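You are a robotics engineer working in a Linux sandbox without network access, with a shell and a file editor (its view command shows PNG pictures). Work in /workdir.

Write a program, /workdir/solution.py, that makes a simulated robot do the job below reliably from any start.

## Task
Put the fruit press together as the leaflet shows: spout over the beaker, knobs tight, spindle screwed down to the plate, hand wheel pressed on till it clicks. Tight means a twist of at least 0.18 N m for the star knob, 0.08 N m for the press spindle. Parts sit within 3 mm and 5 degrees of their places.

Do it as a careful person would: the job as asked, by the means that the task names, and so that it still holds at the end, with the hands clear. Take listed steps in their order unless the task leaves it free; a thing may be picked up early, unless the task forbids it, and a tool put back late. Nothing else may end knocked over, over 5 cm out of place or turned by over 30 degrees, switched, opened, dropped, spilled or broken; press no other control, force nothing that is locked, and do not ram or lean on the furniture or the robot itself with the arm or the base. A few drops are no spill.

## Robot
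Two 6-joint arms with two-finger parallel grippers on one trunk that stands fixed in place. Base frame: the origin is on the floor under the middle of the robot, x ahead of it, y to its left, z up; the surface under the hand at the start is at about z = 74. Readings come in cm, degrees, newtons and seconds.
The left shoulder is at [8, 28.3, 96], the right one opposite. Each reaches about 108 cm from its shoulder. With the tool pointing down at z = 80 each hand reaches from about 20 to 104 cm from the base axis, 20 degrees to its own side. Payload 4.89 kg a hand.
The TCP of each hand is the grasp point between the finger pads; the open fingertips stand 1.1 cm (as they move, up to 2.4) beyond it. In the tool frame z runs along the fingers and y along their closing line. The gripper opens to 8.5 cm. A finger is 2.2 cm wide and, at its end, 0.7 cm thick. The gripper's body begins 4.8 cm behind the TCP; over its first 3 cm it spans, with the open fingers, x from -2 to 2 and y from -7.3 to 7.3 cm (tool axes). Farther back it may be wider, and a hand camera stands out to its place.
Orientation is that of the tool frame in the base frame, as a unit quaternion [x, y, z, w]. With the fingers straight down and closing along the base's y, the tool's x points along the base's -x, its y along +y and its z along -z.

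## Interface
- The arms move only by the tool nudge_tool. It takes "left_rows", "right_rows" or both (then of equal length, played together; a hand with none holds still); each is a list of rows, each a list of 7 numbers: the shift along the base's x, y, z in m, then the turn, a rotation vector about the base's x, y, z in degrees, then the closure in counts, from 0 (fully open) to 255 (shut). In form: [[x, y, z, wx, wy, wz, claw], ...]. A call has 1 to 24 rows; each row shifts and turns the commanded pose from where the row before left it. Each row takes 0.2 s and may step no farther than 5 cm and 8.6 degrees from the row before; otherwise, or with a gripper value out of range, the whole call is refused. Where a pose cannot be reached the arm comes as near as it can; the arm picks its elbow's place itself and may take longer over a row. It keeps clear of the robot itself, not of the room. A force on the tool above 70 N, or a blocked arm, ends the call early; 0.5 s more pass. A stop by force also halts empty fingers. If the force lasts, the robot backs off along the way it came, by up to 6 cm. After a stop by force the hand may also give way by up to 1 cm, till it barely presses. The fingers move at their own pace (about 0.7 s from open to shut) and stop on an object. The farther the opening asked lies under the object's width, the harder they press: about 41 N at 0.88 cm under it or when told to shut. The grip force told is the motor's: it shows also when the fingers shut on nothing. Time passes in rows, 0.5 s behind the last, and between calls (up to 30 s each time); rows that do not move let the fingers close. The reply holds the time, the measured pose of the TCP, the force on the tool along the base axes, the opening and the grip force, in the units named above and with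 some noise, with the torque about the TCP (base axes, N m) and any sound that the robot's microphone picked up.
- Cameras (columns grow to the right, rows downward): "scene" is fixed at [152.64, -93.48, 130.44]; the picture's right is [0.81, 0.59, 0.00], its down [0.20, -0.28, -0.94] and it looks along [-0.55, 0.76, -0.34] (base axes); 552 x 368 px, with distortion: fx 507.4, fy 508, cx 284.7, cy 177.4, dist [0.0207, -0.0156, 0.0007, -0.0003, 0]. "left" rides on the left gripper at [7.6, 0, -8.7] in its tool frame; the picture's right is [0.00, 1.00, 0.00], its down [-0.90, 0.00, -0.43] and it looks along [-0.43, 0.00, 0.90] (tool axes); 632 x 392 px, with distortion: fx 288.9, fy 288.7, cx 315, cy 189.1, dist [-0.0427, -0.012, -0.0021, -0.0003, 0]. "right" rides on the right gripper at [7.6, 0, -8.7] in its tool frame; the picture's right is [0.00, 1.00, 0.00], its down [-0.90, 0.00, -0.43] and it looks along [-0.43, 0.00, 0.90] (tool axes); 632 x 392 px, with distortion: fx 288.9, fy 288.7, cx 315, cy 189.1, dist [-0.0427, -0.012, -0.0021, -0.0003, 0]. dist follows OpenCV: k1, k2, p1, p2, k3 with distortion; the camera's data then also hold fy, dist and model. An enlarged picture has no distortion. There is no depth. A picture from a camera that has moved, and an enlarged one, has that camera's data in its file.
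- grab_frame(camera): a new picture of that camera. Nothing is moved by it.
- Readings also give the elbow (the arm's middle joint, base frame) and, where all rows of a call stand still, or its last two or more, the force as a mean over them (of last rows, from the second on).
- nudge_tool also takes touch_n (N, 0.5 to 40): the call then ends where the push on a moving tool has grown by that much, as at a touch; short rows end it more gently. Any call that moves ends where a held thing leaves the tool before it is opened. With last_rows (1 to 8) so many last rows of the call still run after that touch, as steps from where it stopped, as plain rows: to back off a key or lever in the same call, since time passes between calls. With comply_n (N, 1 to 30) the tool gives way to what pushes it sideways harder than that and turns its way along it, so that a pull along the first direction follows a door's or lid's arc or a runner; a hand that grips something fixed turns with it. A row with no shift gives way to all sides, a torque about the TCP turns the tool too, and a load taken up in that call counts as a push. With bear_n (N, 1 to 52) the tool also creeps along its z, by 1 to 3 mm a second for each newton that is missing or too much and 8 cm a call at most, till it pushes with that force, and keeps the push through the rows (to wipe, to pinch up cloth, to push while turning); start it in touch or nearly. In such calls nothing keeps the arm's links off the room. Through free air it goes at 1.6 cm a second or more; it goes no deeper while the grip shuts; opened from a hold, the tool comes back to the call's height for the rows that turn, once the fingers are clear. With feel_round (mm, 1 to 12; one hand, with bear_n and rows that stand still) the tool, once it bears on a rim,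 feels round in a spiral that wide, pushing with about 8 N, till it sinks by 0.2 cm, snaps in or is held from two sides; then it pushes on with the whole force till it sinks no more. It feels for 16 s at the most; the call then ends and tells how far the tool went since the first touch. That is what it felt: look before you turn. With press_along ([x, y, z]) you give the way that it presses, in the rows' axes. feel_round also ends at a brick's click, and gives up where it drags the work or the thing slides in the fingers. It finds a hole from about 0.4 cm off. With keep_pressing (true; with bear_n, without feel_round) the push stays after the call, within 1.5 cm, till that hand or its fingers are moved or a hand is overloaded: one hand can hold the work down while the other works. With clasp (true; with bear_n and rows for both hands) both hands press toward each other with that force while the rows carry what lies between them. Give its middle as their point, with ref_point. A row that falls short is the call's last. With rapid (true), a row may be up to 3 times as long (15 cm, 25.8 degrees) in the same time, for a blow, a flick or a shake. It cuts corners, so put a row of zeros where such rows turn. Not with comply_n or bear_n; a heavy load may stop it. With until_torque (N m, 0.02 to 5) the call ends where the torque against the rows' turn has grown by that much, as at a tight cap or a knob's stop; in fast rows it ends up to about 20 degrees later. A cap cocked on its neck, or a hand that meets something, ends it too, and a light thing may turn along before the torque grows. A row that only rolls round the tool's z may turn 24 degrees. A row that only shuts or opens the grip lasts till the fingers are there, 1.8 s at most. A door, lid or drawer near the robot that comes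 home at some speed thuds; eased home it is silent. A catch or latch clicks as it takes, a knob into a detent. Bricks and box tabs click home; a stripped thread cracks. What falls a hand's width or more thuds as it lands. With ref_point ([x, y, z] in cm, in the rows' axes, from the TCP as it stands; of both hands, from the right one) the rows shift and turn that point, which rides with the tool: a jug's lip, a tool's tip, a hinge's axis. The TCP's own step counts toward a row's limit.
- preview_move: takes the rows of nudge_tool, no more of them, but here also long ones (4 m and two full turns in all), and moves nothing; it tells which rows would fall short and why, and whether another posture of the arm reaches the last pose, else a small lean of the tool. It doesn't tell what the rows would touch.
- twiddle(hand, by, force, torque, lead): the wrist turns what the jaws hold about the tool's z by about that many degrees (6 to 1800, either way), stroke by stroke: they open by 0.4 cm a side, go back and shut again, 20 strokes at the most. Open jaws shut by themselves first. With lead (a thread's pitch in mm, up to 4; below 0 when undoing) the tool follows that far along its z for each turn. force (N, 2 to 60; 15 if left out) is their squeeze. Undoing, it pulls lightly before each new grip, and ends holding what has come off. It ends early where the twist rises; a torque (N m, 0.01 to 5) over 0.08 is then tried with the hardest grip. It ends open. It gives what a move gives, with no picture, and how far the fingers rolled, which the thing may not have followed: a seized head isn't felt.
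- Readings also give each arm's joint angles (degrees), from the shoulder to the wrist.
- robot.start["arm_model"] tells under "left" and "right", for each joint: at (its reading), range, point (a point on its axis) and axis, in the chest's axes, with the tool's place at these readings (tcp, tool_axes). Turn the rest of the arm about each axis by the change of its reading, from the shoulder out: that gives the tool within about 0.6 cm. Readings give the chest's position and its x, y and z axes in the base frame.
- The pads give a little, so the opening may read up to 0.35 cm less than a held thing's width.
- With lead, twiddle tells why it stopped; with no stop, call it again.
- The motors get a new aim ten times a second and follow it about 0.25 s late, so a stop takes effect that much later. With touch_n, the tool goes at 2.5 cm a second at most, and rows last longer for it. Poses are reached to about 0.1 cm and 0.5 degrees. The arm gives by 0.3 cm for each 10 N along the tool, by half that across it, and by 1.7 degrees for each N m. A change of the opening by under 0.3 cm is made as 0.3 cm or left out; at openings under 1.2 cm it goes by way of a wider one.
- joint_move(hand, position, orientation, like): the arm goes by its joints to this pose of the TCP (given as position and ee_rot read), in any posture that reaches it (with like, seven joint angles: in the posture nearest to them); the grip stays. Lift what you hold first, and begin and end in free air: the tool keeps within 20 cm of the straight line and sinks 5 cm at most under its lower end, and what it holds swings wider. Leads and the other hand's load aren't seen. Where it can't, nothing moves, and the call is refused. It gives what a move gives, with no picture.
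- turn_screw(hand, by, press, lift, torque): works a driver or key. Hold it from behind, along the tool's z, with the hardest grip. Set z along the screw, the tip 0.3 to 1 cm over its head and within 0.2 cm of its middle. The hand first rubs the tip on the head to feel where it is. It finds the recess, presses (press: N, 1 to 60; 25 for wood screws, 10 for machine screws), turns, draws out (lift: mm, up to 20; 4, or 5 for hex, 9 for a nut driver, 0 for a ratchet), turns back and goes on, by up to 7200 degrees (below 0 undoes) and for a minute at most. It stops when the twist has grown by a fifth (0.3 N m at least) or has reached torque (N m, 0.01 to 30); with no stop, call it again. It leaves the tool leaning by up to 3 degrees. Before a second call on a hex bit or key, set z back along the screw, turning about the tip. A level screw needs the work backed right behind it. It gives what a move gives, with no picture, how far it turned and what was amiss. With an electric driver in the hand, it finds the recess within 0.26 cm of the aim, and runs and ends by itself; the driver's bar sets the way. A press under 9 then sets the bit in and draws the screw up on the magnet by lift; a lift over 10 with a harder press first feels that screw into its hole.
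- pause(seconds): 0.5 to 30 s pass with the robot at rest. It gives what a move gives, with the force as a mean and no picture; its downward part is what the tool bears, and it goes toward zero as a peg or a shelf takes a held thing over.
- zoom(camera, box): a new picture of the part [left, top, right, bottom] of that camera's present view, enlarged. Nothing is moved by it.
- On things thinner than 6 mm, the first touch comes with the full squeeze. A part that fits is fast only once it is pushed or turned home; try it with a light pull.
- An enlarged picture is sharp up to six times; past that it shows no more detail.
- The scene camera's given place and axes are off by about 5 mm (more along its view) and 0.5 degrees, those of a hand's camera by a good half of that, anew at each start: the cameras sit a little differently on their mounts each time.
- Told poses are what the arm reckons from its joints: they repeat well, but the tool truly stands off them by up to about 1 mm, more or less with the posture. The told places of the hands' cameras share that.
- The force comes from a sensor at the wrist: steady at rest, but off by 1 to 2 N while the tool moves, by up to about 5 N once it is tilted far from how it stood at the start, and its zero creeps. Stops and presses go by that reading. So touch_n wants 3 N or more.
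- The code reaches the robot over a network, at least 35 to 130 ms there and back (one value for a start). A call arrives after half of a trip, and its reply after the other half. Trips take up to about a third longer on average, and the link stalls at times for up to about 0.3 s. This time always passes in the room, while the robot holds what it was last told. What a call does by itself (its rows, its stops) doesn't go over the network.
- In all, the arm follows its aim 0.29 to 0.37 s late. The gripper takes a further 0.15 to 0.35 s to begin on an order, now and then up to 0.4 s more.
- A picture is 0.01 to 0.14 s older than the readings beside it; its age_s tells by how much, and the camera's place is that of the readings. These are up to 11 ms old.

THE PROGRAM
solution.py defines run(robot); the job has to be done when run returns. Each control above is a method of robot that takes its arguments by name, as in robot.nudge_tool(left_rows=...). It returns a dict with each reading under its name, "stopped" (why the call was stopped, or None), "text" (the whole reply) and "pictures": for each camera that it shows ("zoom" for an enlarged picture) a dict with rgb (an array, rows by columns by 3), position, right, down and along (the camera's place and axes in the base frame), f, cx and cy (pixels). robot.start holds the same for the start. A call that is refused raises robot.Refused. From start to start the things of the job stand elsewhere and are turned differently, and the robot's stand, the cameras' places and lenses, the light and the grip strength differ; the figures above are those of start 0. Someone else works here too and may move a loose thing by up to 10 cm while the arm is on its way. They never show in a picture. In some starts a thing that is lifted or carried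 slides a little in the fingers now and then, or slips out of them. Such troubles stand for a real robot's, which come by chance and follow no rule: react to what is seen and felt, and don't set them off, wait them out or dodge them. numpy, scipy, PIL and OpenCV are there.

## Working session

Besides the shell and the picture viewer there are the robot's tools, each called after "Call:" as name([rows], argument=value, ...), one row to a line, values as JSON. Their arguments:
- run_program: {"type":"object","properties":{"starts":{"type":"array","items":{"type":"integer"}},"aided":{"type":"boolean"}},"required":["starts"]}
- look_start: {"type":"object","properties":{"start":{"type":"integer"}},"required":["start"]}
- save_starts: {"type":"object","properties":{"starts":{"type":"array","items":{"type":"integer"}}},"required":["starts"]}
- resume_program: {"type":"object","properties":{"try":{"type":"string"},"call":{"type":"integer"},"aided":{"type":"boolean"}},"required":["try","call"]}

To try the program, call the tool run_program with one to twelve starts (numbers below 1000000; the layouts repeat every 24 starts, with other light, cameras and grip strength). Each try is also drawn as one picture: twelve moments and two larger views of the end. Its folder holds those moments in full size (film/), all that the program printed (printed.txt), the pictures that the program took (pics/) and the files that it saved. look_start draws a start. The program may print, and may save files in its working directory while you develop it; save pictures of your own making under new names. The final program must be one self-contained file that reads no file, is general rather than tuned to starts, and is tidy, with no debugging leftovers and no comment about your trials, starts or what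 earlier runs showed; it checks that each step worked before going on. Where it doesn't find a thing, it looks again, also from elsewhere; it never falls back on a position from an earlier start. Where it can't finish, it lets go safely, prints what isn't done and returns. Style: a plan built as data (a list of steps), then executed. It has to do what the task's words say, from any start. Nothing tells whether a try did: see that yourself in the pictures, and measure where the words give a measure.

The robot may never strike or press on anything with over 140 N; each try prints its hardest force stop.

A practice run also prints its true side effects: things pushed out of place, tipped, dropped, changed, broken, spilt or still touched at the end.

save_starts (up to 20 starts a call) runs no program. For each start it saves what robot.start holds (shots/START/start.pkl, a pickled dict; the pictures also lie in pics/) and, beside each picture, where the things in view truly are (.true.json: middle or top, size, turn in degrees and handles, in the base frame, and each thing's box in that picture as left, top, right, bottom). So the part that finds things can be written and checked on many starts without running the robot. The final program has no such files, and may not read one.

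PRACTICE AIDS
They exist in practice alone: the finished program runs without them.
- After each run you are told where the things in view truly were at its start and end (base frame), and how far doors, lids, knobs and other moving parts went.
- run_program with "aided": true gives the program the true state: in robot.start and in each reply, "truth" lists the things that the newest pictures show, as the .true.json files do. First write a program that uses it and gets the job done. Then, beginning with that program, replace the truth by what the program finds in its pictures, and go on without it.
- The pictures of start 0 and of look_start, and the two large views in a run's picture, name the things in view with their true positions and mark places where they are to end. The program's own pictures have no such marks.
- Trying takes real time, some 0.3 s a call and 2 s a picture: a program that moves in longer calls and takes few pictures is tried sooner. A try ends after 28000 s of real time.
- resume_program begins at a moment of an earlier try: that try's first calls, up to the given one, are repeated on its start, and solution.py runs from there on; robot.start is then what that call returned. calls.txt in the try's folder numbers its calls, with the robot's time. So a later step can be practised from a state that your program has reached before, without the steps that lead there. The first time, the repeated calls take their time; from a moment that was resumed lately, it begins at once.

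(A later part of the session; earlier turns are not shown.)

Call:
run_program(starts=[34,37,39,40,41,42,43,58])

```text
start 34: the program ran to its end; ended at 1298 s after 717 calls; force stops 0; side effects: none; picture: runs/035_start34/film.png
truly, at the start (base frame, cm): fruit press foot middle [88.3, -4.8, 82.2], turned 87.0 degrees; juice beaker middle [102.2, 30.8, 76.5], turned 50.0 degrees; juice pan middle [80.8, -32.8, 76.2], turned 142.0 degrees; press basket middle [101.7, -28.9, 78.3], turned -167.0 degrees; pressing plate middle [83.5, 15.5, 76.4], turned 90.0 degrees; cross beam middle [75.2, 21.0, 76.3], turned 90.0 degrees; star knob middle [92.5, 13.8, 75.8], turned 90.0 degrees; star knob middle [110.0, 24.4, 75.0], turned 11.0 degrees; press spindle middle [92.0, 21.0, 78.9], turned 90.0 degrees; hand wheel middle [89.0, 31.9, 76.2], turned -147.0 degrees; fruit press leaflet middle [58.4, 1.4, 87.3], turned 85.0 degrees; press basket board middle [88.0, -25.5, 74.4], turned 90.0 degrees; kitchen scale tare button middle [74.4, 64.5, 91.9], slid to -0.0 (shut 0.0, open 0.2); tub of oat flakes middle [54.0, 68.0, 96.0], turned -90.0 degrees; press beam board middle [88.0, 21.0, 75.6], turned 90.0 degrees; green tea towel middle [51.9, 52.9, 65.0], its own corners [[39.3, 52.3, 48.8], [63.4, 51.9, 48.0], [64.1, 54.1, 55.2], [40.4, 53.4, 54.5]], 5% lying open
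truly, at the end (base frame, cm): fruit press foot middle [88.3, -4.7, 82.2], turned 87.0 degrees; juice beaker middle [94.9, -5.1, 76.9], turned -42.0 degrees; juice pan middle [86.6, -4.7, 79.6], turned 87.0 degrees; press basket middle [85.1, -4.6, 82.9], turned 162.0 degrees; pressing plate middle [85.1, -4.7, 85.6], turned 84.0 degrees; cross beam middle [85.0, -4.5, 88.7], turned 87.0 degrees; star knob middle [85.4, 3.9, 90.4], turned 126.0 degrees; star knob middle [84.6, -13.1, 90.4], turned -84.0 degrees; press spindle middle [85.0, -4.5, 91.3], turned 85.0 degrees; hand wheel middle [85.0, -4.5, 95.7], turned -168.0 degrees; press beam board middle [88.0, 21.0, 75.6], turned 90.0 degrees; press basket board middle [87.9, -25.4, 74.4], turned 90.0 degrees; kitchen scale tare button middle [74.4, 64.5, 91.9], slid to -0.0 (shut 0.0, open 0.2)
truly, parts that move: kitchen scale tare button slides from 0 (shut) to 2 (open) mm: -0 at the start, -0 to -0 on the way, -0 at the end
The fruit press is put together.

start 37: the program ran to its end; ended at 1011 s after 607 calls; force stops 0; side effects: none; picture: runs/035_start37/film.png
truly, at the start (base frame, cm): fruit press foot middle [73.5, 0.5, 82.2], turned 92.0 degrees; juice beaker middle [100.4, 28.2, 75.7], turned 70.0 degrees; juice pan middle [66.8, -19.7, 76.1], turned -91.0 degrees; press basket middle [81.9, -20.9, 78.3], turned 89.0 degrees; pressing plate middle [68.5, 20.5, 76.4], turned 90.0 degrees; cross beam middle [60.2, 26.0, 76.3], turned 90.0 degrees; star knob middle [77.5, 18.8, 75.8], turned 90.0 degrees; star knob middle [84.0, 36.4, 75.8], turned 136.0 degrees; press spindle middle [83.1, 19.5, 76.0], turned 45.0 degrees; hand wheel middle [69.3, 36.8, 76.2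], turned -159.0 degrees; fruit press leaflet middle [44.4, -3.6, 87.3], turned 93.0 degrees; press basket board middle [72.5, -20.7, 74.4], turned 89.0 degrees; kitchen scale tare button middle [59.4, 69.5, 91.9], slid to -0.0 (shut 0.0, open 0.2); press beam board middle [73.0, 26.0, 75.6], turned 90.0 degrees; kitchen scale middle [68.0, 75.0, 90.9], turned -90.0 degrees
truly, at the end (base frame, cm): fruit press foot middle [73.5, 0.6, 82.2], turned 92.0 degrees; juice beaker middle [80.1, 0.8, 76.9], turned 76.0 degrees; juice pan middle [71.7, 0.5, 79.6], turned 92.0 degrees; press basket middle [70.1, 0.4, 82.9], turned 130.0 degrees; pressing plate middle [70.2, 0.3, 85.6], turned 97.0 degrees; cross beam middle [70.2, 0.5, 88.7], turned 92.0 degrees; star knob middle [70.5, -8.0, 90.4], turned 74.0 degrees; star knob middle [69.9, 8.9, 90.4], turned 106.0 degrees; press spindle middle [70.2, 0.5, 92.0], turned 8.0 degrees; hand wheel middle [69.3, 36.8, 76.2], turned -159.0 degrees; press beam board middle [73.0, 26.0, 75.6], turned 90.0 degrees; press basket board middle [72.5, -20.7, 74.4], turned 89.0 degrees; kitchen scale tare button middle [59.4, 69.5, 91.9], slid to -0.0 (shut 0.0, open 0.2)
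truly, parts that move: kitchen scale tare button slides from 0 (shut) to 2 (open) mm: -0 at the start, -0 to -0 on the way, -0 at the end
screw the spindle tight: row 1 steps farther than a row can; nothing moved
screw the spindle tight: row 1 steps farther than a row can; nothing moved
screw the spindle tight: row 1 steps farther than a row can; nothing moved
screw the spindle tight: row 1 steps farther than a row can; nothing moved
screw the spindle tight: row 1 steps farther than a row can; nothing moved
screw the spindle tight: row 1 steps farther than a row can; nothing moved
Not done: screw the spindle tight; fit the wheel; press the wheel on till it clicks

start 39: the program ran to its end; ended at 578 s after 393 calls; force stops 0; side effects: none; picture: runs/035_start39/film.png
truly, at the start (base frame, cm): fruit press foot middle [83.0, -4.0, 82.2], turned 90.0 degrees; juice beaker middle [94.0, 24.4, 76.5], turned 83.0 degrees; juice pan middle [76.8, -25.1, 76.1], turned -179.0 degrees; press basket middle [93.1, -24.9, 78.3], turned 104.0 degrees; pressing plate middle [77.0, 17.5, 76.4], turned 83.0 degrees; cross beam middle [69.5, 24.1, 76.3], turned 83.0 degrees; star knob middle [89.6, 15.7, 75.8], turned -34.0 degrees; star knob middle [108.6, 20.7, 75.0], turned 161.0 degrees; press spindle middle [86.1, 21.9, 78.9], turned 83.0 degrees; hand wheel middle [84.2, 31.6, 76.2], turned 21.0 degrees; press basket board middle [82.4, -25.2, 74.4], turned 91.0 degrees; fruit press leaflet middle [54.0, -4.0, 87.3], turned 90.0 degrees
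truly, at the end (base frame, cm): fruit press foot middle [83.0, -3.6, 82.2], turned 89.0 degrees; juice beaker middle [89.6, -3.8, 76.9], turned 75.0 degrees; juice pan middle [81.3, -3.6, 79.6], turned 88.0 degrees; press basket middle [79.8, -3.6, 82.9], turned 152.0 degrees; pressing plate middle [79.7, -3.7, 85.6], turned 88.0 degrees; cross beam middle [79.7, -3.5, 88.7], turned -91.0 degrees; star knob middle [79.9, 5.0, 90.8], turned -143.0 degrees; star knob middle [108.6, 20.7, 75.0], turned 161.0 degrees; press spindle middle [86.1, 21.9, 78.9], turned 83.0 degrees; hand wheel middle [84.2, 31.6, 76.2], turned 21.0 degrees; press beam board middle [82.1, 22.4, 75.6], turned 83.0 degrees; press basket board middle [82.5, -25.2, 74.4], turned 91.0 degrees; kitchen scale tare button middle [69.4, 64.5, 91.9], slid to -0.0 (shut 0.0, open 0.2)
truly, parts that move: kitchen scale tare button slides from 0 (shut) to 2 (open) mm: -0 at the start, -0 to -0 on the way, -0 at the end
screw the first knob tight: row 1 steps farther than a row can; nothing moved
screw the first knob tight: row 1 steps farther than a row can; nothing moved
screw the first knob tight: row 1 steps farther than a row can; nothing moved
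screw the first knob tight: row 1 steps farther than a row can; nothing moved
screw the first knob tight: row 1 steps farther than a row can; nothing moved
screw the first knob tight: row 1 steps farther than a row can; nothing moved
Not done: screw the first knob tight; fit the second knob; screw the second knob tight; fit the spindle; screw the spindle tight; fit the wh

start 40: the program ran to its end; ended at 842 s after 525 calls; force stops 0; side effects: none; picture: runs/035_start40/film.png
truly, at the start (base frame, cm): fruit press foot middle [76.4, 1.4, 82.2], turned 87.0 degrees; juice beaker middle [103.9, 27.2, 75.7], turned 92.0 degrees; juice pan middle [76.0, -18.6, 76.1], turned 88.0 degrees; press basket middle [93.8, -24.3, 78.3], turned -129.0 degrees; pressing plate middle [78.5, 20.5, 76.4], turned 90.0 degrees; cross beam middle [70.2, 26.0, 76.3], turned 90.0 degrees; star knob middle [87.5, 18.8, 75.8], turned 90.0 degrees; star knob middle [97.1, 36.5, 75.8], turned -52.0 degrees; press spindle middle [93.0, 18.5, 76.0], turned 88.0 degrees; hand wheel middle [78.5, 31.8, 76.2], turned 90.0 degrees; fruit press leaflet middle [53.3, 2.5, 87.3], turned 92.0 degrees; press basket board middle [82.3, -21.0, 74.4], turned 87.0 degrees; press beam board middle [83.0, 26.0, 75.6], turned 90.0 degrees; kitchen scale tare button middle [69.4, 69.5, 91.9], slid to -0.0 (shut 0.0, open 0.2); tub of oat flakes middle [49.0, 73.0, 96.0], turned -90.0 degrees
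truly, at the end (base frame, cm): fruit press foot middle [76.4, 1.4, 82.2], turned 87.0 degrees; juice beaker middle [83.1, 1.1, 76.9], turned 27.0 degrees; juice pan middle [74.6, 1.5, 79.6], turned 87.0 degrees; press basket middle [73.1, 1.6, 82.9], turned -83.0 degrees; pressing plate middle [73.2, 1.5, 85.6], turned 96.0 degrees; cross beam middle [73.1, 1.6, 88.7], turned 87.0 degrees; star knob middle [73.5, 10.1, 90.4], turned 69.0 degrees; star knob middle [72.7, -6.9, 90.9], turned -155.0 degrees; press spindle middle [92.8, 18.5, 76.0], turned 139.0 degrees; hand wheel middle [78.5, 31.8, 76.2], turned 90.0 degrees; kitchen scale tare button middle [69.4, 69.5, 91.9], slid to -0.0 (shut 0.0, open 0.2); press basket board middle [82.2, -21.0, 74.4], turned 87.0 degrees; press beam board middle [83.0, 26.0, 75.6], turned 90.0 degrees
truly, parts that move: kitchen scale tare button slides from 0 (shut) to 2 (open) mm: -0 at the start, -0 to -0 on the way, -0 at the end
screw the second knob tight: row 1 steps farther than a row can; nothing moved
screw the second knob tight: row 1 steps farther than a row can; nothing moved
screw the second knob tight: row 1 steps farther than a row can; nothing moved
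screw the second knob tight: row 1 steps farther than a row can; nothing moved
screw the second knob tight: row 1 steps farther than a row can; nothing moved
screw the second knob tight: row 1 steps farther than a row can; nothing moved
Not done: screw the second knob tight; fit the spindle; screw the spindle tight; fit the wheel; press the wheel on till it clicks

start 41: the program ran to its end; ended at 1193 s after 736 calls; force stops 0; side effects: none; picture: runs/035_start41/film.png
truly, at the start (base frame, cm): fruit press foot middle [83.5, 7.0, 82.2], turned 178.0 degrees; juice beaker middle [104.8, 32.9, 75.7], turned -84.0 degrees; juice pan middle [75.7, -15.0, 76.1], turned 87.0 degrees; press basket middle [91.3, -24.3, 78.2], turned -3.0 degrees; pressing plate middle [78.5, 25.5, 76.4], turned 90.0 degrees; cross beam middle [70.2, 31.0, 76.3], turned 90.0 degrees; star knob middle [90.1, 26.6, 75.8], turned 149.0 degrees; star knob middle [92.6, 38.5, 75.8], turned 93.0 degrees; press spindle middle [94.0, 33.1, 76.0], turned -47.0 degrees; hand wheel middle [78.5, 36.8, 76.2], turned 90.0 degrees; fruit press leaflet middle [55.3, 19.0, 87.3], turned 88.0 degrees; press beam board middle [83.0, 31.0, 75.6], turned 90.0 degrees; kitchen scale tare button middle [69.4, 74.5, 91.9], slid to -0.0 (shut 0.0, open 0.2)
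truly, at the end (base frame, cm): fruit press foot middle [83.5, 7.0, 82.2], turned 178.0 degrees; juice beaker middle [83.7, 13.6, 76.9], turned -127.0 degrees; juice pan middle [83.5, 5.1, 79.6], turned 179.0 degrees; press basket middle [83.4, 3.7, 82.9], turned 70.0 degrees; pressing plate middle [83.4, 3.7, 85.6], turned 92.0 degrees; cross beam middle [83.4, 3.7, 88.7], turned -2.0 degrees; star knob middle [74.9, 3.9, 90.4], turned 125.0 degrees; star knob middle [91.9, 3.4, 90.4], turned -11.0 degrees; press spindle middle [83.4, 3.7, 91.3], turned 132.0 degrees; hand wheel middle [83.4, 3.7, 95.7], turned 31.0 degrees; press beam board middle [83.0, 31.0, 75.6], turned 90.0 degrees; press basket board middle [82.0, -15.3, 74.4], turned 87.0 degrees; fruit press leaflet middle [55.3, 19.0, 87.3], turned 88.0 degrees; kitchen scale tare button middle [69.4, 74.5, 91.9], slid to -0.0 (shut 0.0, open 0.2)
truly, parts that move: kitchen scale tare button slides from 0 (shut) to 2 (open) mm: -0 at the start, -0 to -0 on the way, -0 at the end
The fruit press is put together.

start 42: the program ran to its end; ended at 986 s after 607 calls; force stops 0; side effects: none; picture: runs/035_start42/film.png
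truly, at the start (base frame, cm): fruit press foot middle [82.9, -3.4, 82.2], turned 88.0 degrees; juice beaker middle [105.7, 21.4, 75.7], turned 108.0 degrees; juice pan middle [76.1, -31.4, 76.1], turned 138.0 degrees; press basket middle [95.7, -29.7, 78.3], turned 161.0 degrees; pressing plate middle [77.6, 15.6, 76.4], turned 95.0 degrees; cross beam middle [68.9, 20.4, 76.3], turned 95.0 degrees; star knob middle [89.8, 16.3, 75.8], turned 107.0 degrees; star knob middle [101.1, 31.3, 75.0], turned 53.0 degrees; press spindle middle [85.6, 21.8, 78.9], turned 95.0 degrees; hand wheel middle [76.7, 26.8, 76.2], turned 95.0 degrees; fruit press leaflet middle [54.1, -7.2, 87.3], turned 90.0 degrees; press beam board middle [81.7, 21.5, 75.6], turned 95.0 degrees; press basket board middle [83.0, -25.5, 74.4], turned 90.0 degrees; kitchen scale tare button middle [69.4, 64.5, 91.9], slid to -0.0 (shut 0.0, open 0.2); tub of oat flakes middle [49.0, 68.0, 96.0], turned -90.0 degrees
truly, at the end (base frame, cm): fruit press foot middle [82.8, -3.4, 82.2], turned 89.0 degrees; juice beaker middle [89.4, -3.6, 76.9], turned 120.0 degrees; juice pan middle [81.1, -3.4, 79.6], turned 88.0 degrees; press basket middle [79.5, -3.4, 82.9], turned -146.0 degrees; pressing plate middle [79.5, -3.4, 85.6], turned 104.0 degrees; cross beam middle [79.5, -3.4, 88.7], turned 89.0 degrees; star knob middle [79.7, 5.2, 90.4], turned 90.0 degrees; star knob middle [79.3, -11.8, 90.4], turned 26.0 degrees; press spindle middle [79.5, -3.4, 91.3], turned 100.0 degrees; hand wheel middle [79.5, -3.4, 95.7], turned 16.0 degrees; press beam board middle [81.7, 21.5, 75.6], turned 95.0 degrees; press basket board middle [83.0, -25.5, 74.4], turned 90.0 degrees; kitchen scale tare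 button middle [69.4, 64.5, 91.9], slid to -0.0 (shut 0.0, open 0.2)
truly, parts that move: kitchen scale tare button slides from 0 (shut) to 2 (open) mm: -0 at the start, -0 to -0 on the way, -0 at the end
The fruit press is put together.

start 43: the program ran to its end; ended at 977 s after 636 calls; force stops 0; side effects: none; picture: runs/035_start43/film.png
truly, at the start (base frame, cm): fruit press foot middle [67.0, 4.0, 82.2], turned -90.0 degrees; juice beaker middle [50.9, -28.2, 76.2], turned 150.0 degrees; juice pan middle [72.9, 27.7, 76.1], turned 154.0 degrees; press basket middle [53.6, 25.0, 78.3], turned -44.0 degrees; pressing plate middle [72.2, -16.4, 76.4], turned -90.0 degrees; cross beam middle [81.2, -28.5, 76.1], turned -88.0 degrees; star knob middle [61.3, -14.8, 75.8], turned -179.0 degrees; star knob middle [63.5, -31.2, 75.8], turned 146.0 degrees; press spindle middle [60.3, -21.9, 76.0], turned 45.0 degrees; hand wheel middle [72.2, -27.7, 76.2], turned -90.0 degrees; press basket board middle [67.0, 25.5, 74.4], turned -90.0 degrees; press beam board middle [67.7, -21.8, 75.6], turned -90.0 degrees
truly, at the end (base frame, cm): fruit press foot middle [67.1, 4.0, 82.2], turned -90.0 degrees; juice beaker middle [60.5, 4.0, 76.9], turned 151.0 degrees; juice pan middle [68.8, 4.1, 79.6], turned -90.0 degrees; press basket middle [70.4, 4.1, 82.9], turned 87.0 degrees; pressing plate middle [70.4, 4.2, 85.6], turned -101.0 degrees; cross beam middle [70.4, 4.0, 88.7], turned 90.0 degrees; star knob middle [70.4, -4.5, 90.4], turned 139.0 degrees; star knob middle [70.4, 12.5, 90.4], turned 123.0 degrees; press spindle middle [70.4, 4.0, 91.3], turned -171.0 degrees; hand wheel middle [70.4, 4.0, 95.7], turned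 -98.0 degrees; press beam board middle [67.7, -21.8, 75.6], turned -90.0 degrees; press basket board middle [67.0, 25.5, 74.4], turned -90.0 degrees
The fruit press is put together.

start 58: the program ran to its end; ended at 1449 s after 795 calls; force stops 0; side effects: none; picture: runs/035_start58/film.png
truly, at the start (base frame, cm): fruit press foot middle [88.3, -4.8, 82.2], turned 87.0 degrees; juice beaker middle [102.2, 30.8, 76.5], turned 50.0 degrees; juice pan middle [80.8, -32.8, 76.2], turned 142.0 degrees; press basket middle [101.7, -28.9, 78.3], turned -167.0 degrees; pressing plate middle [83.5, 15.5, 76.4], turned 90.0 degrees; cross beam middle [75.2, 21.0, 76.3], turned 90.0 degrees; star knob middle [92.5, 13.8, 75.8], turned 90.0 degrees; star knob middle [110.0, 24.4, 75.0], turned 11.0 degrees; press spindle middle [92.0, 21.0, 78.9], turned 90.0 degrees; hand wheel middle [89.0, 31.9, 76.2], turned -147.0 degrees; fruit press leaflet middle [58.4, 1.4, 87.3], turned 85.0 degrees; press beam board middle [88.0, 21.0, 75.6], turned 90.0 degrees; kitchen scale tare button middle [74.4, 64.5, 91.9], slid to -0.0 (shut 0.0, open 0.2); tub of oat flakes middle [54.0, 68.0, 96.0], turned -90.0 degrees
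truly, at the end (base frame, cm): fruit press foot middle [88.2, -4.8, 82.2], turned 86.0 degrees; juice beaker middle [94.8, -5.3, 76.9], turned -44.0 degrees; juice pan middle [86.5, -4.7, 79.6], turned 85.0 degrees; press basket middle [85.0, -4.6, 82.9], turned 166.0 degrees; pressing plate middle [85.0, -4.7, 85.6], turned 85.0 degrees; cross beam middle [84.9, -4.6, 88.7], turned 86.0 degrees; star knob middle [85.5, 3.9, 90.4], turned 100.0 degrees; star knob middle [84.3, -13.1, 91.2], turned -60.0 degrees; press spindle middle [92.0, 21.0, 78.9], turned 90.0 degrees; hand wheel middle [89.0, 31.9, 76.2], turned -147.0 degrees; press beam board middle [88.0, 21.0, 75.6], turned 90.0 degrees; press basket board middle [88.0, -25.5, 74.4], turned 90.0 degrees; kitchen scale tare button middle [74.4, 64.5, 91.9], slid to -0.0 (shut 0.0, open 0.2)
truly, parts that move: kitchen scale tare button slides from 0 (shut) to 2 (open) mm: -0 at the start, -0 to -0 on the way, -0 at the end
fit the second knob: the second knob is not seen to sit right
fit the second knob: the second knob is caught
fit the second knob: the second knob is caught
fit the second knob: the second knob is caught
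fit the second knob: the second knob cannot be gripped as it lies
fit the second knob: the second knob is caught
Not done: fit the second knob; screw the second knob tight; fit the spindle; screw the spindle tight; fit the wheel; press the wheel on till
```

```bash
cd /workdir && ls && ls runs | tail -20 && wc -l src/*.py && cat src/55_winder.py
```

```text
data
exp
mk.sh
pics
runs
shots
solution.py
src
src_021
src_023
src_025
src_031
start0
tmp
032_start29
032_start38
032_start44
033_start38
034_start30
034_start31
034_start32
034_start33
034_start34
034_start35
034_start36
034_start38
035_start34
035_start37
035_start39
035_start40
035_start41
035_start42
035_start43
035_start58
   14 src/00_head.py
  186 src/10_geometry.py
  178 src/20_parts.py
  173 src/30_vision.py
  222 src/35_search.py
   83 src/40_arm.py
  172 src/45_hand.py
  148 src/50_grips.py
   70 src/55_winder.py
  257 src/60_bench.py
  509 src/70_job.py
 2012 total

# ---------------------------------------------------------------- turning a part on its thread

class Winder:
    """A hand round a standing part. Its angle counts clockwise, from 0 to the sweep of a stroke."""

    def __init__(self, hand, grip, axis, sweep, pitch, lowest):
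        self.hand, self.grip, self.axis, self.sweep, self.pitch, self.lowest = hand, grip, axis, sweep, pitch, lowest
        self.angle = self.turned = self.idle_twist = 0.0
        self.idle_force = hand.force

    def arc(self, angle, drift=np.zeros(3)):
        """The tool's poses, a row apart, on the way to an angle while the axis drifts."""
        pace = ROW_ROLL if tilt_of(self.grip.pose) > 179 else ROW_TURN
        return [shift(*(share * drift)) @ self.axis @ turn(Z, -self.angle - share * (angle - self.angle)) @ self.grip.pose
                for share in np.linspace(0, 1, int(abs(angle - self.angle) / pace) + 2)]

    def twist(self):
        """The torque, in N m, with which the part resists a clockwise turn."""
        lever = (place_of(self.hand.pose) - place_of(self.axis)) / 100
        return self.hand.torque[2] + np.cross(lever, self.hand.force)[2] - self.idle_twist

    def grip_at(self, angle, gap):
        """Lets go, swings round the part to an angle and shuts the fingers to a gap."""
        self.hand.open_to(self.grip.width + PLAY / 2)
        poses = self.arc(angle)
        self.hand.follow([self.hand.pose, *poses])
        if norm(place_of(poses[-1]) - place_of(self.hand.pose)) > 0.1:
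            self.hand.straight(poses[-1])
        self.angle, self.idle_force = angle, self.hand.force
        self.idle_twist += self.twist()
        self.hand.open_to(gap)
        if not self.hand.holds(self.grip.width):
            raise Trouble("the fingers missed the part to turn")

    def turn_to(self, angle, **options):
        """Turns the part along its thread, giving way to what pushes sideways, and tells why it stopped, if it did."""
        sink = min(self.pitch * (angle - self.angle) / 360, self.axis[2, 3] - self.lowest)
        drift = np.r_[np.clip(0.01 * (self.hand.force - self.idle_force)[:2], -0.1, 0.1), -sink]
        poses = self.arc(angle, drift)
        stopped = self.hand.follow(poses, **options)
        if stopped:
            angle = self.angle - difference(poses[0], self.hand.pose)[1][2]
        self.turned += angle - self.angle
        self.angle, self.axis = angle, shift(*drift) @ self.axis
        return stopped

    def run_down(self):
        """One quick stroke with a light grip. Tells whether the part began to resist."""
        self.grip_at(0, self.grip.width - 0.35)
        self.hand.play([(-0.1 * Z, 0 * Z)])
        return any(self.turn_to(angle, until_torque=0.1) for angle in np.linspace(0, self.sweep, self.sweep // 120 + 2)[1:])

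    def tighten(self, torque):
        """Turns by small steps with the hardest grip for as long as the part resists. Tells whether it took the torque."""
        self.grip_at(0, 0)
        twists = []
        while self.angle < self.sweep and (len(twists) < 10 or np.mean(twists[-10:]) > torque / 4):
            self.turn_to(self.angle + 3)
            twists.append(self.twist())
            if sum(twists[-10:]) > 10 * torque:
                return True
        return False

    def undo(self):
        """Turns the part back by a turn more than it went on."""
        while self.turned > -360:
            self.grip_at(self.sweep, 0)
            if self.turn_to(0):
                return
```

```bash
cd /workdir && cat src/70_job.py
```

```text
# ---------------------------------------------------------------- handling parts

AS_GRIPPED = (0.6, 0.3, 0.4, 0.3, 0.5, 1)
SLIPPED = (0.6, 0.3, 0.4, 3, 8, 3)
ON_THE_PRESS = (0.5, 0.5, 0.3, 0.02, 0.02, 20)
RELAY_COST = 10
MIDAIR = np.array([shift(x, 0, TABLE + 42) @ turn(Z, yaw) @ turn(Y, tilt)
                   for x in (55, 62, 69) for yaw in range(0, 360, 15) for tilt in (90, -90)])


def nearest_alike(kind, goal, pose):
    """The goal, turned about its axis as near to the pose as the part's symmetry allows."""
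    yaw = yaw_of(inv(goal) @ pose)
    return goal @ turn(Z, yaw if kind.period < 180 else yaw - wrap(yaw, kind.period))


class Fitter(Bench):
    """Takes parts up and puts them down."""

    def __init__(self, robot):
        super().__init__(robot)
        self.hand = self.held = self.grip = None
        self.shunned, self.fast, self.lain_low = [], set(), set()

    def station(self, name, pose, rise=LIFT, watched=False, step=15):
        return Station(squared(KINDS[name], pose) @ KINDS[name].turns(step), rise, self.obstacles([name]), self.shunned, watched)

    def resting_stations(self, name, near):
        """Places and ways to put a part down, spread over the free ground."""
        kind, points = KINDS[name], []
        for point in self.free_spots(name):
            if all(norm(point - other) > 7 for other in points):
                points.append(point)
        for point in sorted(points, key=lambda point: norm(point - near))[:6]:
            for tilt in kind.rests:
                for yaw in range(0, 360 if tilt else kind.period, 60):
                    pose = shift(*point) @ turn(Z, yaw) @ turn(Y, tilt) @ shift(0, 0, -middle_of(kind.shape, np.eye(4))[2])
                    yield self.station(name, set_on(point[2], kind.shape, pose))

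    def fetch(self, name, target):
        """Takes a part with a grip that suits the target, putting it down and taking it anew where that is easier."""
        kind = KINDS[name]
        for _ in range(3):
            if name not in self.places:
                self.take_stock([name])
            pose = self.places[name]
            source = self.station(name, pose, max(LIFT, target.rise * self.near_press(place_of(pose))), step=5)
            best, relay = best_transfer(kind, source, target), None
            least = min(best.cost, 100)
            if least > 2 * RELAY_COST:
                for station in self.resting_stations(name, (place_of(source.poses[0]) + place_of(target.poses[0])) / 2):
                    first = best_transfer(kind, source, station, least - RELAY_COST)
                    cost = RELAY_COST + first.cost + best_transfer(kind, station, target, least - RELAY_COST - first.cost).cost
                    if cost < least:
                        least, best, relay = cost, first, station
            if not best.grip:
                del self.places[name]
                raise Trouble(f"the {name} cannot be gripped as it lies")
            self.pick(name, best, source.rise)
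            if not relay:
                return
            self.put_down([relay])
        raise Trouble(f"no grip on the {name} suits its place")

    def pick(self, name, transfer, rise):
        hand, grip, shape = self.hands[transfer.side], transfer.grip, KINDS[name].shape
        tool = transfer.pose @ grip.pose
        self.shunned.append((hand.side, tool))
        if transfer.pose[2, 3] < TABLE + BOARD + 0.3:
            self.lain_low.add(name)
        self.park(self.hands[-hand.side])
        hand.asked = grip.width + PLAY
        self.travel(hand, backed(tool))
        if not self.still_there(name, [hand.picture()], 0.45):
            raise Moved(name)
        hand.reach_in(tool)
        hand.open_to(0)
        del self.places[name]
        self.hand, self.held, hand.clicked = hand, name, False
        self.hold(grip)
        if not hand.holds(grip.width):
            self.let_go()
            raise Trouble(f"the fingers missed the {name}")
        hand.way_out = shift(0, 0, rise) @ hand.pose
        if hand.straight(hand.way_out, touch_n=12) and hand.holds(grip.width):
            self.let_go()
            raise Trouble(f"the {name} is caught")
        self.check_hold()
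        self.shunned.pop()

    def hold(self, grip):
        corners = apply(inv(grip.pose), KINDS[self.held].shape.corners)
        self.grip = grip
        self.hand.load = np.array([(*corner, 0.1, 0.6) for corner in corners[::len(corners) // 80 + 1]])

    def check_hold(self):
        if not self.hand.holds(self.grip.width):
            raise Trouble(f"the {self.held} left the fingers")

    def let_go(self):
        self.held, self.hand.load = None, NO_LOAD
        self.hand.open_to(max(self.grip.width, self.hand.gap) + PLAY)
        self.hand.straight(backed(self.hand.pose), 1.5)
        self.hand.way_out = None

    def carry(self, stations):
        """Brings the held part over the handiest pose of the stations and tells that pose."""
        poses = np.concatenate([station.poses for station in stations])
        costs = np.concatenate([station.costs(self.grip, self.hand.side) for station in stations])
        self.park(self.hands[-self.hand.side])
        index = self.go_to_best(self.hand, shift(0, 0, stations[0].rise) @ poses @ self.grip.pose, costs)
        self.hand.way_out = self.hand.pose
        self.check_hold()
        return poses[index]

    def put_down(self, stations):
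        """Puts the held part down at one of the stations or, with no way to any, right under the hand."""
        name = self.held
        if stations:
            with suppress(NoWay):
                self.carry(stations)
        pose = set_on(TABLE - 1, KINDS[name].shape, self.hand.pose @ inv(self.grip.pose))
        self.hand.straight(pose @ self.grip.pose, 0.3, touch_n=4)
        point = middle_of(KINDS[name].shape, self.hand.pose @ inv(self.grip.pose))
        self.let_go()
        self.inspect(name, point)

    def turn_over(self, name, station):
        """Lifts a fitted part off with the left hand and passes it to the right one, which takes it from the other side."""
        giving, taking, opposite, costs = best_handover(KINDS[name], station, Station(MIDAIR, 0, station.obstacles))
        self.places[name] = pose = station.poses[station.costs(giving, 1).argmin()]
        del self.fitted[name]
        self.pick(name, Transfer(0, 1, giving, pose), station.rise)
        self.places[name] = pose = MIDAIR[self.go_to_best(self.hand, MIDAIR @ giving.pose, costs)]
        taker = self.hands[-1]
        taker.asked = taking.width + 2 * PLAY
        try:
            self.travel(taker, backed(pose @ opposite.pose))
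        finally:
            del self.places[name]
        taker.reach_in(pose @ opposite.pose)
        taker.open_to(0)
        if not taker.holds(taking.width):
            taker.open_to(WIDE_OPEN)
            raise Trouble(f"the fingers missed the {name}")
        self.let_go()
        self.hand, self.held, taker.way_out = taker, name, None
        self.hold(taking)

    def measure_hold(self):
        """Sees how the held part lies in the fingers and over the press, and tells its pose."""
        hand, kind = self.hand, KINDS[self.held]
        guess = hand.pose @ inv(self.grip.pose)
        sighting = self.watch(hand, self.held, guess)
        self.check_hold()
        pads = hand.pose @ shift(0, 0, 1.5)
        pivoted = [pads @ turn(Y, angle) @ inv(pads) @ guess for angle in range(-24, 25, 4)]
        slid = np.array([x * hand.pose[:3, 0] + z * hand.pose[:3, 2] for x, z in itertools.product(np.arange(-1.2, 1.3, 0.2), repeat=2)])
        found = [sighting.refined(guess, kind.near_spins, AS_GRIPPED, hand.pose)]
        found += [sighting.refined(pose, kind.near_spins, SLIPPED, hand.pose) for pose in (guess, *sighting.ranked(pivoted, slid)[:3])]
        pose, score = max(found, key=lambda pair: pair[1] + 0.05 * (pair is found[0]))
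        if score < 0.35:
            raise Trouble(f"the {self.held} is not seen in the fingers as it should lie")
        self.hold(Grip(inv(pose) @ hand.pose, self.grip.width))
        return pose

    def seen_at_press(self, name, guess):
        """Yields the pose of a part that was let go at the press, as seen from where the hands are and then from near by."""
        for closely in False, True:
            if closely:
                sighting = self.register(self.look_round(self.hand, name, place_of(guess) + 2 * Z, 14, 30, 2), name, guess)
            else:
                sighting = self.watch(self.hand, name, guess)
            pose, score = max([sighting.refined(guess, KINDS[name].near_spins, spread) for spread in (NEAR_BY, ANY_WAY)], key=likeliness)
            if score > 0.4:
                yield pose

    def upright(self, name):
        """The pose of a fitted part, set plumb."""
        pose = self.places["foot"] @ self.fitted[name]
        return shift(*place_of(pose)) @ turn(Z, yaw_of(pose))

    def come_at(self, name, side, grip, poses):
        """Brings a hand before a fitted part with the grip at each of the poses in turn. Tells the last, set where the part is seen."""
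        hand = self.hands[side]
        self.hand, self.grip = hand, grip
        self.park(self.hands[-side])
        hand.asked, views = max(grip.width, 3) + PLAY, []
        for pose in poses:
            self.travel(hand, backed(pose @ grip.pose))
            views.append(hand.picture())
        kind = KINDS[name]
        seen, score = Sighting(views, kind.shape, place_of(pose), self.things([name])).refined(pose, kind.spins, ON_THE_PRESS)
        if score < 0.4:
            raise Moved(name)
        return put_at(pose, place_of(seen))

    def recover(self):
        """Frees the hands of what a trouble has left in them, so that a step can begin anew."""
        if self.held:
            self.hand.rest(4)
            if not self.hand.holds(self.grip.width):
                self.held, self.hand.load = None, NO_LOAD
        for hand in self.hands.values():
            if hand.way_out is not None:
                if not self.held:
                    hand.open_to(hand.gap + PLAY * (hand.asked < hand.gap - 0.1))
                if hand.straight(hand.way_out, touch_n=12) and self.held and hand is self.hand:
                    self.let_go()
                hand.way_out = None
        if self.held:
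            self.put_down(list(self.resting_stations(self.held, place_of(self.hand.pose))))
        if self.foot_lost and self.calibrated:
            self.take_stock([])


# ---------------------------------------------------------------- the steps

SHALLOW = 0.6
ROUND_DABS = [shift(*aside) for aside in (0 * X, *ring(0.16, 0, 6), *ring(0.32, 0, 12))]
STUD_DABS = [shift(0.4, 0, 0), *ROUND_DABS]  # The first one misses on purpose: it tells the height of the stud's top.
TWISTED_DABS = [aside @ turn(Z, twist) for twist in (0, -0.6, 0.6) for aside in ROUND_DABS[:7]]


@dataclass
class Find:
    """Find the foot and all parts."""

    def __str__(self):
        return "find the parts"

    def done(self, fitter):
        return fitter.calibrated

    def do(self, fitter):
        fitter.take_stock(PARTS)


@dataclass
class Fit:
    """Set a part at its place on the foot. Counted from there, it comes from rise, may catch at entry and is in under sure.

    If it catches, it is tried at the offsets in dabs or, with none, slid round under a light push.
    """

    part: str
    at: tuple
    rise: float
    entry: float
    sure: float = -np.inf
    dabs: list = ()
    centred_on: str = None

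    def __str__(self):
        return f"fit the {self.part}"

    def done(self, fitter):
        return self.part in fitter.fitted

    def seat(self, fitter, like=np.eye(4)):
        aside = place_of(fitter.fitted[self.centred_on]) * [1, 1, 0] if self.centred_on else 0 * Z
        return nearest_alike(KINDS[self.part], fitter.places["foot"] @ shift(*(self.at + aside)), like)

    def station(self, fitter):
        return fitter.station(self.part, self.seat(fitter), self.rise, watched=True)

    def do(self, fitter):
        fitter.fetch(self.part, self.station(fitter))
        self.leave(fitter, self.insert(fitter))

    def insert(self, fitter):
        """Brings the held part into its seat and tells its pose there."""
        fitter.carry([self.station(fitter)])
        self.line_up(fitter)
        if not any(self.lower(fitter) for _ in range(3)):
            raise Trouble(f"the {self.part} does not go in")
        return fitter.hand.pose @ inv(fitter.grip.pose)

    def line_up(self, fitter, within=0.0):
        """Brings the part, as it is seen, just over its seat, unless it is within so much of that. Tells whether it was."""
        pose = fitter.measure_hold()
        hand, seat = fitter.hand, self.seat(fitter, pose)
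        way = place_of(pose) - place_of(seat)
        if norm(way[:2]) + tilt_of(pose) / 20 < within:
            return True
        if way[2] > self.entry + 2:
            hand.straight(shift(0, 0, way[2]) @ seat @ fitter.grip.pose)
        hand.straight(shift(0, 0, self.entry + 1) @ seat @ fitter.grip.pose, touch_n=6)
        return False

    def back_out(self, hand, home):
        """Raises the tool till the part is clear of its seat."""
        rise = home[2, 3] + self.entry + 1 - hand.pose[2, 3]
        if rise > 0.3 and hand.straight(shift(0, 0, rise) @ hand.pose, touch_n=12):
            raise Trouble(f"the {self.part} is caught")

    def dab(self, fitter, home):
        """Lowers the tool plumb toward a pose till the part touches, and tells how far over that it stays."""
        hand = fitter.hand
        way = [shift(0, 0, height) @ home for height in np.arange(self.entry + 1, -0.7, -0.2)]
        self.back_out(hand, home)
        hand.follow([hand.pose, *way[:3]])
        hand.follow([hand.pose, *way[3:]], touch_n=4)
        fitter.check_hold()
        return hand.pose[2, 3] - home[2, 3]

    def lower(self, fitter):
        """Lowers the part into its seat, feeling for it if it catches, and tells whether it is in."""
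        any(self.line_up(fitter, within=0.25) for _ in range(3))
        hand, heights = fitter.hand, []
        seat = self.seat(fitter, hand.pose @ inv(fitter.grip.pose))
        home = seat @ fitter.grip.pose
        for aside in self.dabs:
            heights.append(self.dab(fitter, seat @ aside @ fitter.grip.pose))
            if heights[-1] < self.sure or self.entry < SHALLOW and heights[-1] < max(heights) - 0.18:
                return True
        if not self.dabs and self.dab(fitter, home) > self.sure:
            hand.rest(2, bear_n=8, feel_round=4, press_along=[0, 0, -1])
            fitter.check_hold()
        if hand.pose[2, 3] < home[2, 3] + self.sure:
            return True
        self.back_out(hand, home)
        return False

    def leave(self, fitter, inserted):
        """Lets go of the part and sees that it sits right."""
        fitter.let_go()
        fitter.places[self.part] = guess = self.seat(fitter, inserted)
        for pose in fitter.seen_at_press(self.part, guess):
            way, rotation = difference(self.seat(fitter, pose), pose)
            if norm(way[:2]) < 0.27 and abs(way[2]) < 0.4 and norm(rotation) < 4:
                fitter.fitted[self.part] = inv(fitter.places["foot"]) @ (self.seat(fitter, pose) if self.part == "beam" else pose)
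                break
        del fitter.places[self.part]
        if not self.done(fitter):
            fitter.inspect(self.part, place_of(guess))
            raise Trouble(f"the {self.part} is not seen to sit right")


@dataclass
class TryThread:
    """The beam's faces look alike, but only one takes the spindle. Try a beam that lay off its rests, and turn it over if need be."""

    beam: Fit
    spindle: Fit

    def __str__(self):
        return "try the beam's thread"

    def done(self, fitter):
        return self.beam.part not in fitter.lain_low

    def do(self, fitter):
        fitter.fetch(self.spindle.part, self.spindle.station(fitter))
        pose = self.spindle.insert(fitter)
        bites = pose[2, 3] > self.spindle.seat(fitter)[2, 3] - 0.4
        if bites:
            unscrewed = [shift(0, 0, 0.3 + angle / 100) @ pose @ turn(Z, angle) @ fitter.grip.pose for angle in range(13)]
            fitter.hand.straight(unscrewed[0], 0.2)
            fitter.hand.follow(unscrewed)
        fitter.recover()
        if not bites:
            fitter.turn_over(self.beam.part, self.beam.station(fitter))
            self.beam.leave(fitter, self.beam.insert(fitter))
        fitter.lain_low.remove(self.beam.part)


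@dataclass
class Screw:
    """Screw a fitted part down to its home height, till it takes twice the torque (N m) that counts as tight."""

    part: str
    pitch: float
    home: float
    tight: float

    def __str__(self):
        return f"screw the {self.part} tight"

    def done(self, fitter):
        return self.part in fitter.fast

    def do(self, fitter):
        pose = fitter.upright(self.part)
        side, grip, first, sweep = longest_stroke(KINDS[self.part], fitter.station(self.part, pose, rise=0))
        pose = fitter.come_at(self.part, side, grip, [pose @ turn(Z, first - back) for back in (min(sweep, 180), 0)])
        fitter.hand.reach_in(pose @ grip.pose)
        winder = Winder(fitter.hand, grip, pose, sweep, self.pitch, TABLE + self.home)
        try:
            self.wind(winder)
        finally:
            fitter.fitted[self.part][2, 3] = winder.axis[2, 3] - TABLE
        fitter.let_go()
        for pose in fitter.seen_at_press(self.part, shift(*place_of(winder.axis)[:2], TABLE + self.home)):
            if pose[2, 3] < TABLE + self.home + 0.3:
                fitter.fitted[self.part] = inv(fitter.places["foot"]) @ pose
                fitter.fast.add(self.part)
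                return
        raise Trouble(f"the {self.part} is not seen all the way down")

    def wind(self, winder):
        expected = 360 * (winder.axis[2, 3] - winder.lowest) / self.pitch
        while not ((winder.run_down() or winder.turned > expected) and winder.tighten(2 * self.tight)):
            if winder.turned > expected + 6 * 360:
                raise Trouble(f"the {self.part} does not get tight")
        if winder.turned < expected - 4 * 360:
            winder.undo()
            raise Trouble(f"the {self.part} went on cocked")


@dataclass
class Press:
    """Press on the top of a fitted part with shut fingers, harder and harder, till it clicks."""

    part: str
    top: float
    forces: tuple

    def __str__(self):
        return f"press the {self.part} on till it clicks"

    def done(self, fitter):
        return self.part in fitter.fast

    def do(self, fitter):
        station = fitter.station(self.part, fitter.upright(self.part), rise=0)
        options = [(station.costs(grip, side) + grip.cost, side, grip) for grip in pushes(self.top) for side in fitter.hands]
        costs, side, grip = min(options, key=lambda option: option[0].min() + fitter.hands[option[1]].parked)
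        clicked = fitter.hand.clicked
        tool = fitter.come_at(self.part, side, grip, [station.poses[costs.argmin()]]) @ grip.pose
        hand = fitter.hand
        hand.clicked, hand.way_out = clicked, hand.pose
        hand.open_to(0)
        hand.straight(shift(0, 0, 1) @ tool, touch_n=6)
        hand.straight(shift(0, 0, -1) @ tool, 0.2, touch_n=4)
        for force in self.forces:
            hand.rest(12, bear_n=force, press_along=[0, 0, -1])
            if hand.clicked:
                break
        hand.straight(backed(tool))
        hand.way_out = None
        if not hand.clicked:
            raise Moved(self.part)
        fitter.fast.add(self.part)


@dataclass
class Clear:
    """Take both hands away from the press."""

    def __str__(self):
        return "take the hands clear"

    def done(self, fitter):
        return all(hand.parked for hand in fitter.hands.values())

    def do(self, fitter):
        for hand in fitter.hands.values():
            fitter.park(hand)


FIT_BEAM = Fit("beam", (0, 0, 14.0), rise=6, entry=2.4, sure=0.6, dabs=TWISTED_DABS)
FIT_SPINDLE = Fit("spindle", (0, 0, 14.4), rise=4, entry=1.0, sure=0.5)
PLAN = [
    Find(),
    Fit("beaker", (0, RING_Y, 1.2), rise=5, entry=0.3, sure=0.45),
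    Fit("pan", (0, 0, 4.3), rise=14, entry=0.5, sure=0.22, dabs=ROUND_DABS),
    Fit("basket", (0, 0, 5.4), rise=13, entry=1.6, sure=0.5),
    Fit("plate", (0, 0, 10.0), rise=8, entry=2.4, sure=0.6, centred_on="basket"),
    FIT_BEAM,
    TryThread(FIT_BEAM, FIT_SPINDLE),
    Fit("first knob", (POST_X, 0, 16.1), rise=3, entry=0.3, dabs=STUD_DABS),
    Screw("first knob", pitch=0.125, home=15.35, tight=0.18),
    Fit("second knob", (-POST_X, 0, 16.1), rise=3, entry=0.3, dabs=STUD_DABS),
    Screw("second knob", pitch=0.125, home=15.35, tight=0.18),
    FIT_SPINDLE,
    Screw("spindle", pitch=0.15, home=13.25, tight=0.08),
    Fit("wheel", (0, 0, 20.4), rise=4, entry=1.0, sure=0.45),
    Press("wheel", top=2.76, forces=(30, 45, 52)),
    Clear(),
]
ATTEMPTS = 6


def attempt(step, fitter, refusal):
    """Tries a step, and tells how many of its attempts a trouble has used up."""
    try:
        fitter.recover()
        step.do(fitter)
    except (Trouble, refusal) as trouble:
        print(f"{step}: {trouble}")
        if isinstance(trouble, Moved):
            fitter.places.pop(trouble.name, None)
            fitter.fitted.pop(trouble.name, None)
        return 3 if isinstance(trouble, Missing) else 1
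    return 0


def run(robot):
    """Does the first step of the plan that is not done, again and again."""
    fitter, failed = Fitter(robot), []
    while (left := [step for step in PLAN if not step.done(fitter)]) and failed.count(left[0]) < ATTEMPTS:
        failed += [left[0]] * attempt(left[0], fitter, robot.Refused)
    if left:
        attempt(Clear(), fitter, robot.Refused)
        print("Not done:", "; ".join(str(step) for step in PLAN if not step.done(fitter)))
    else:
        print("The fruit press is put together.")
```

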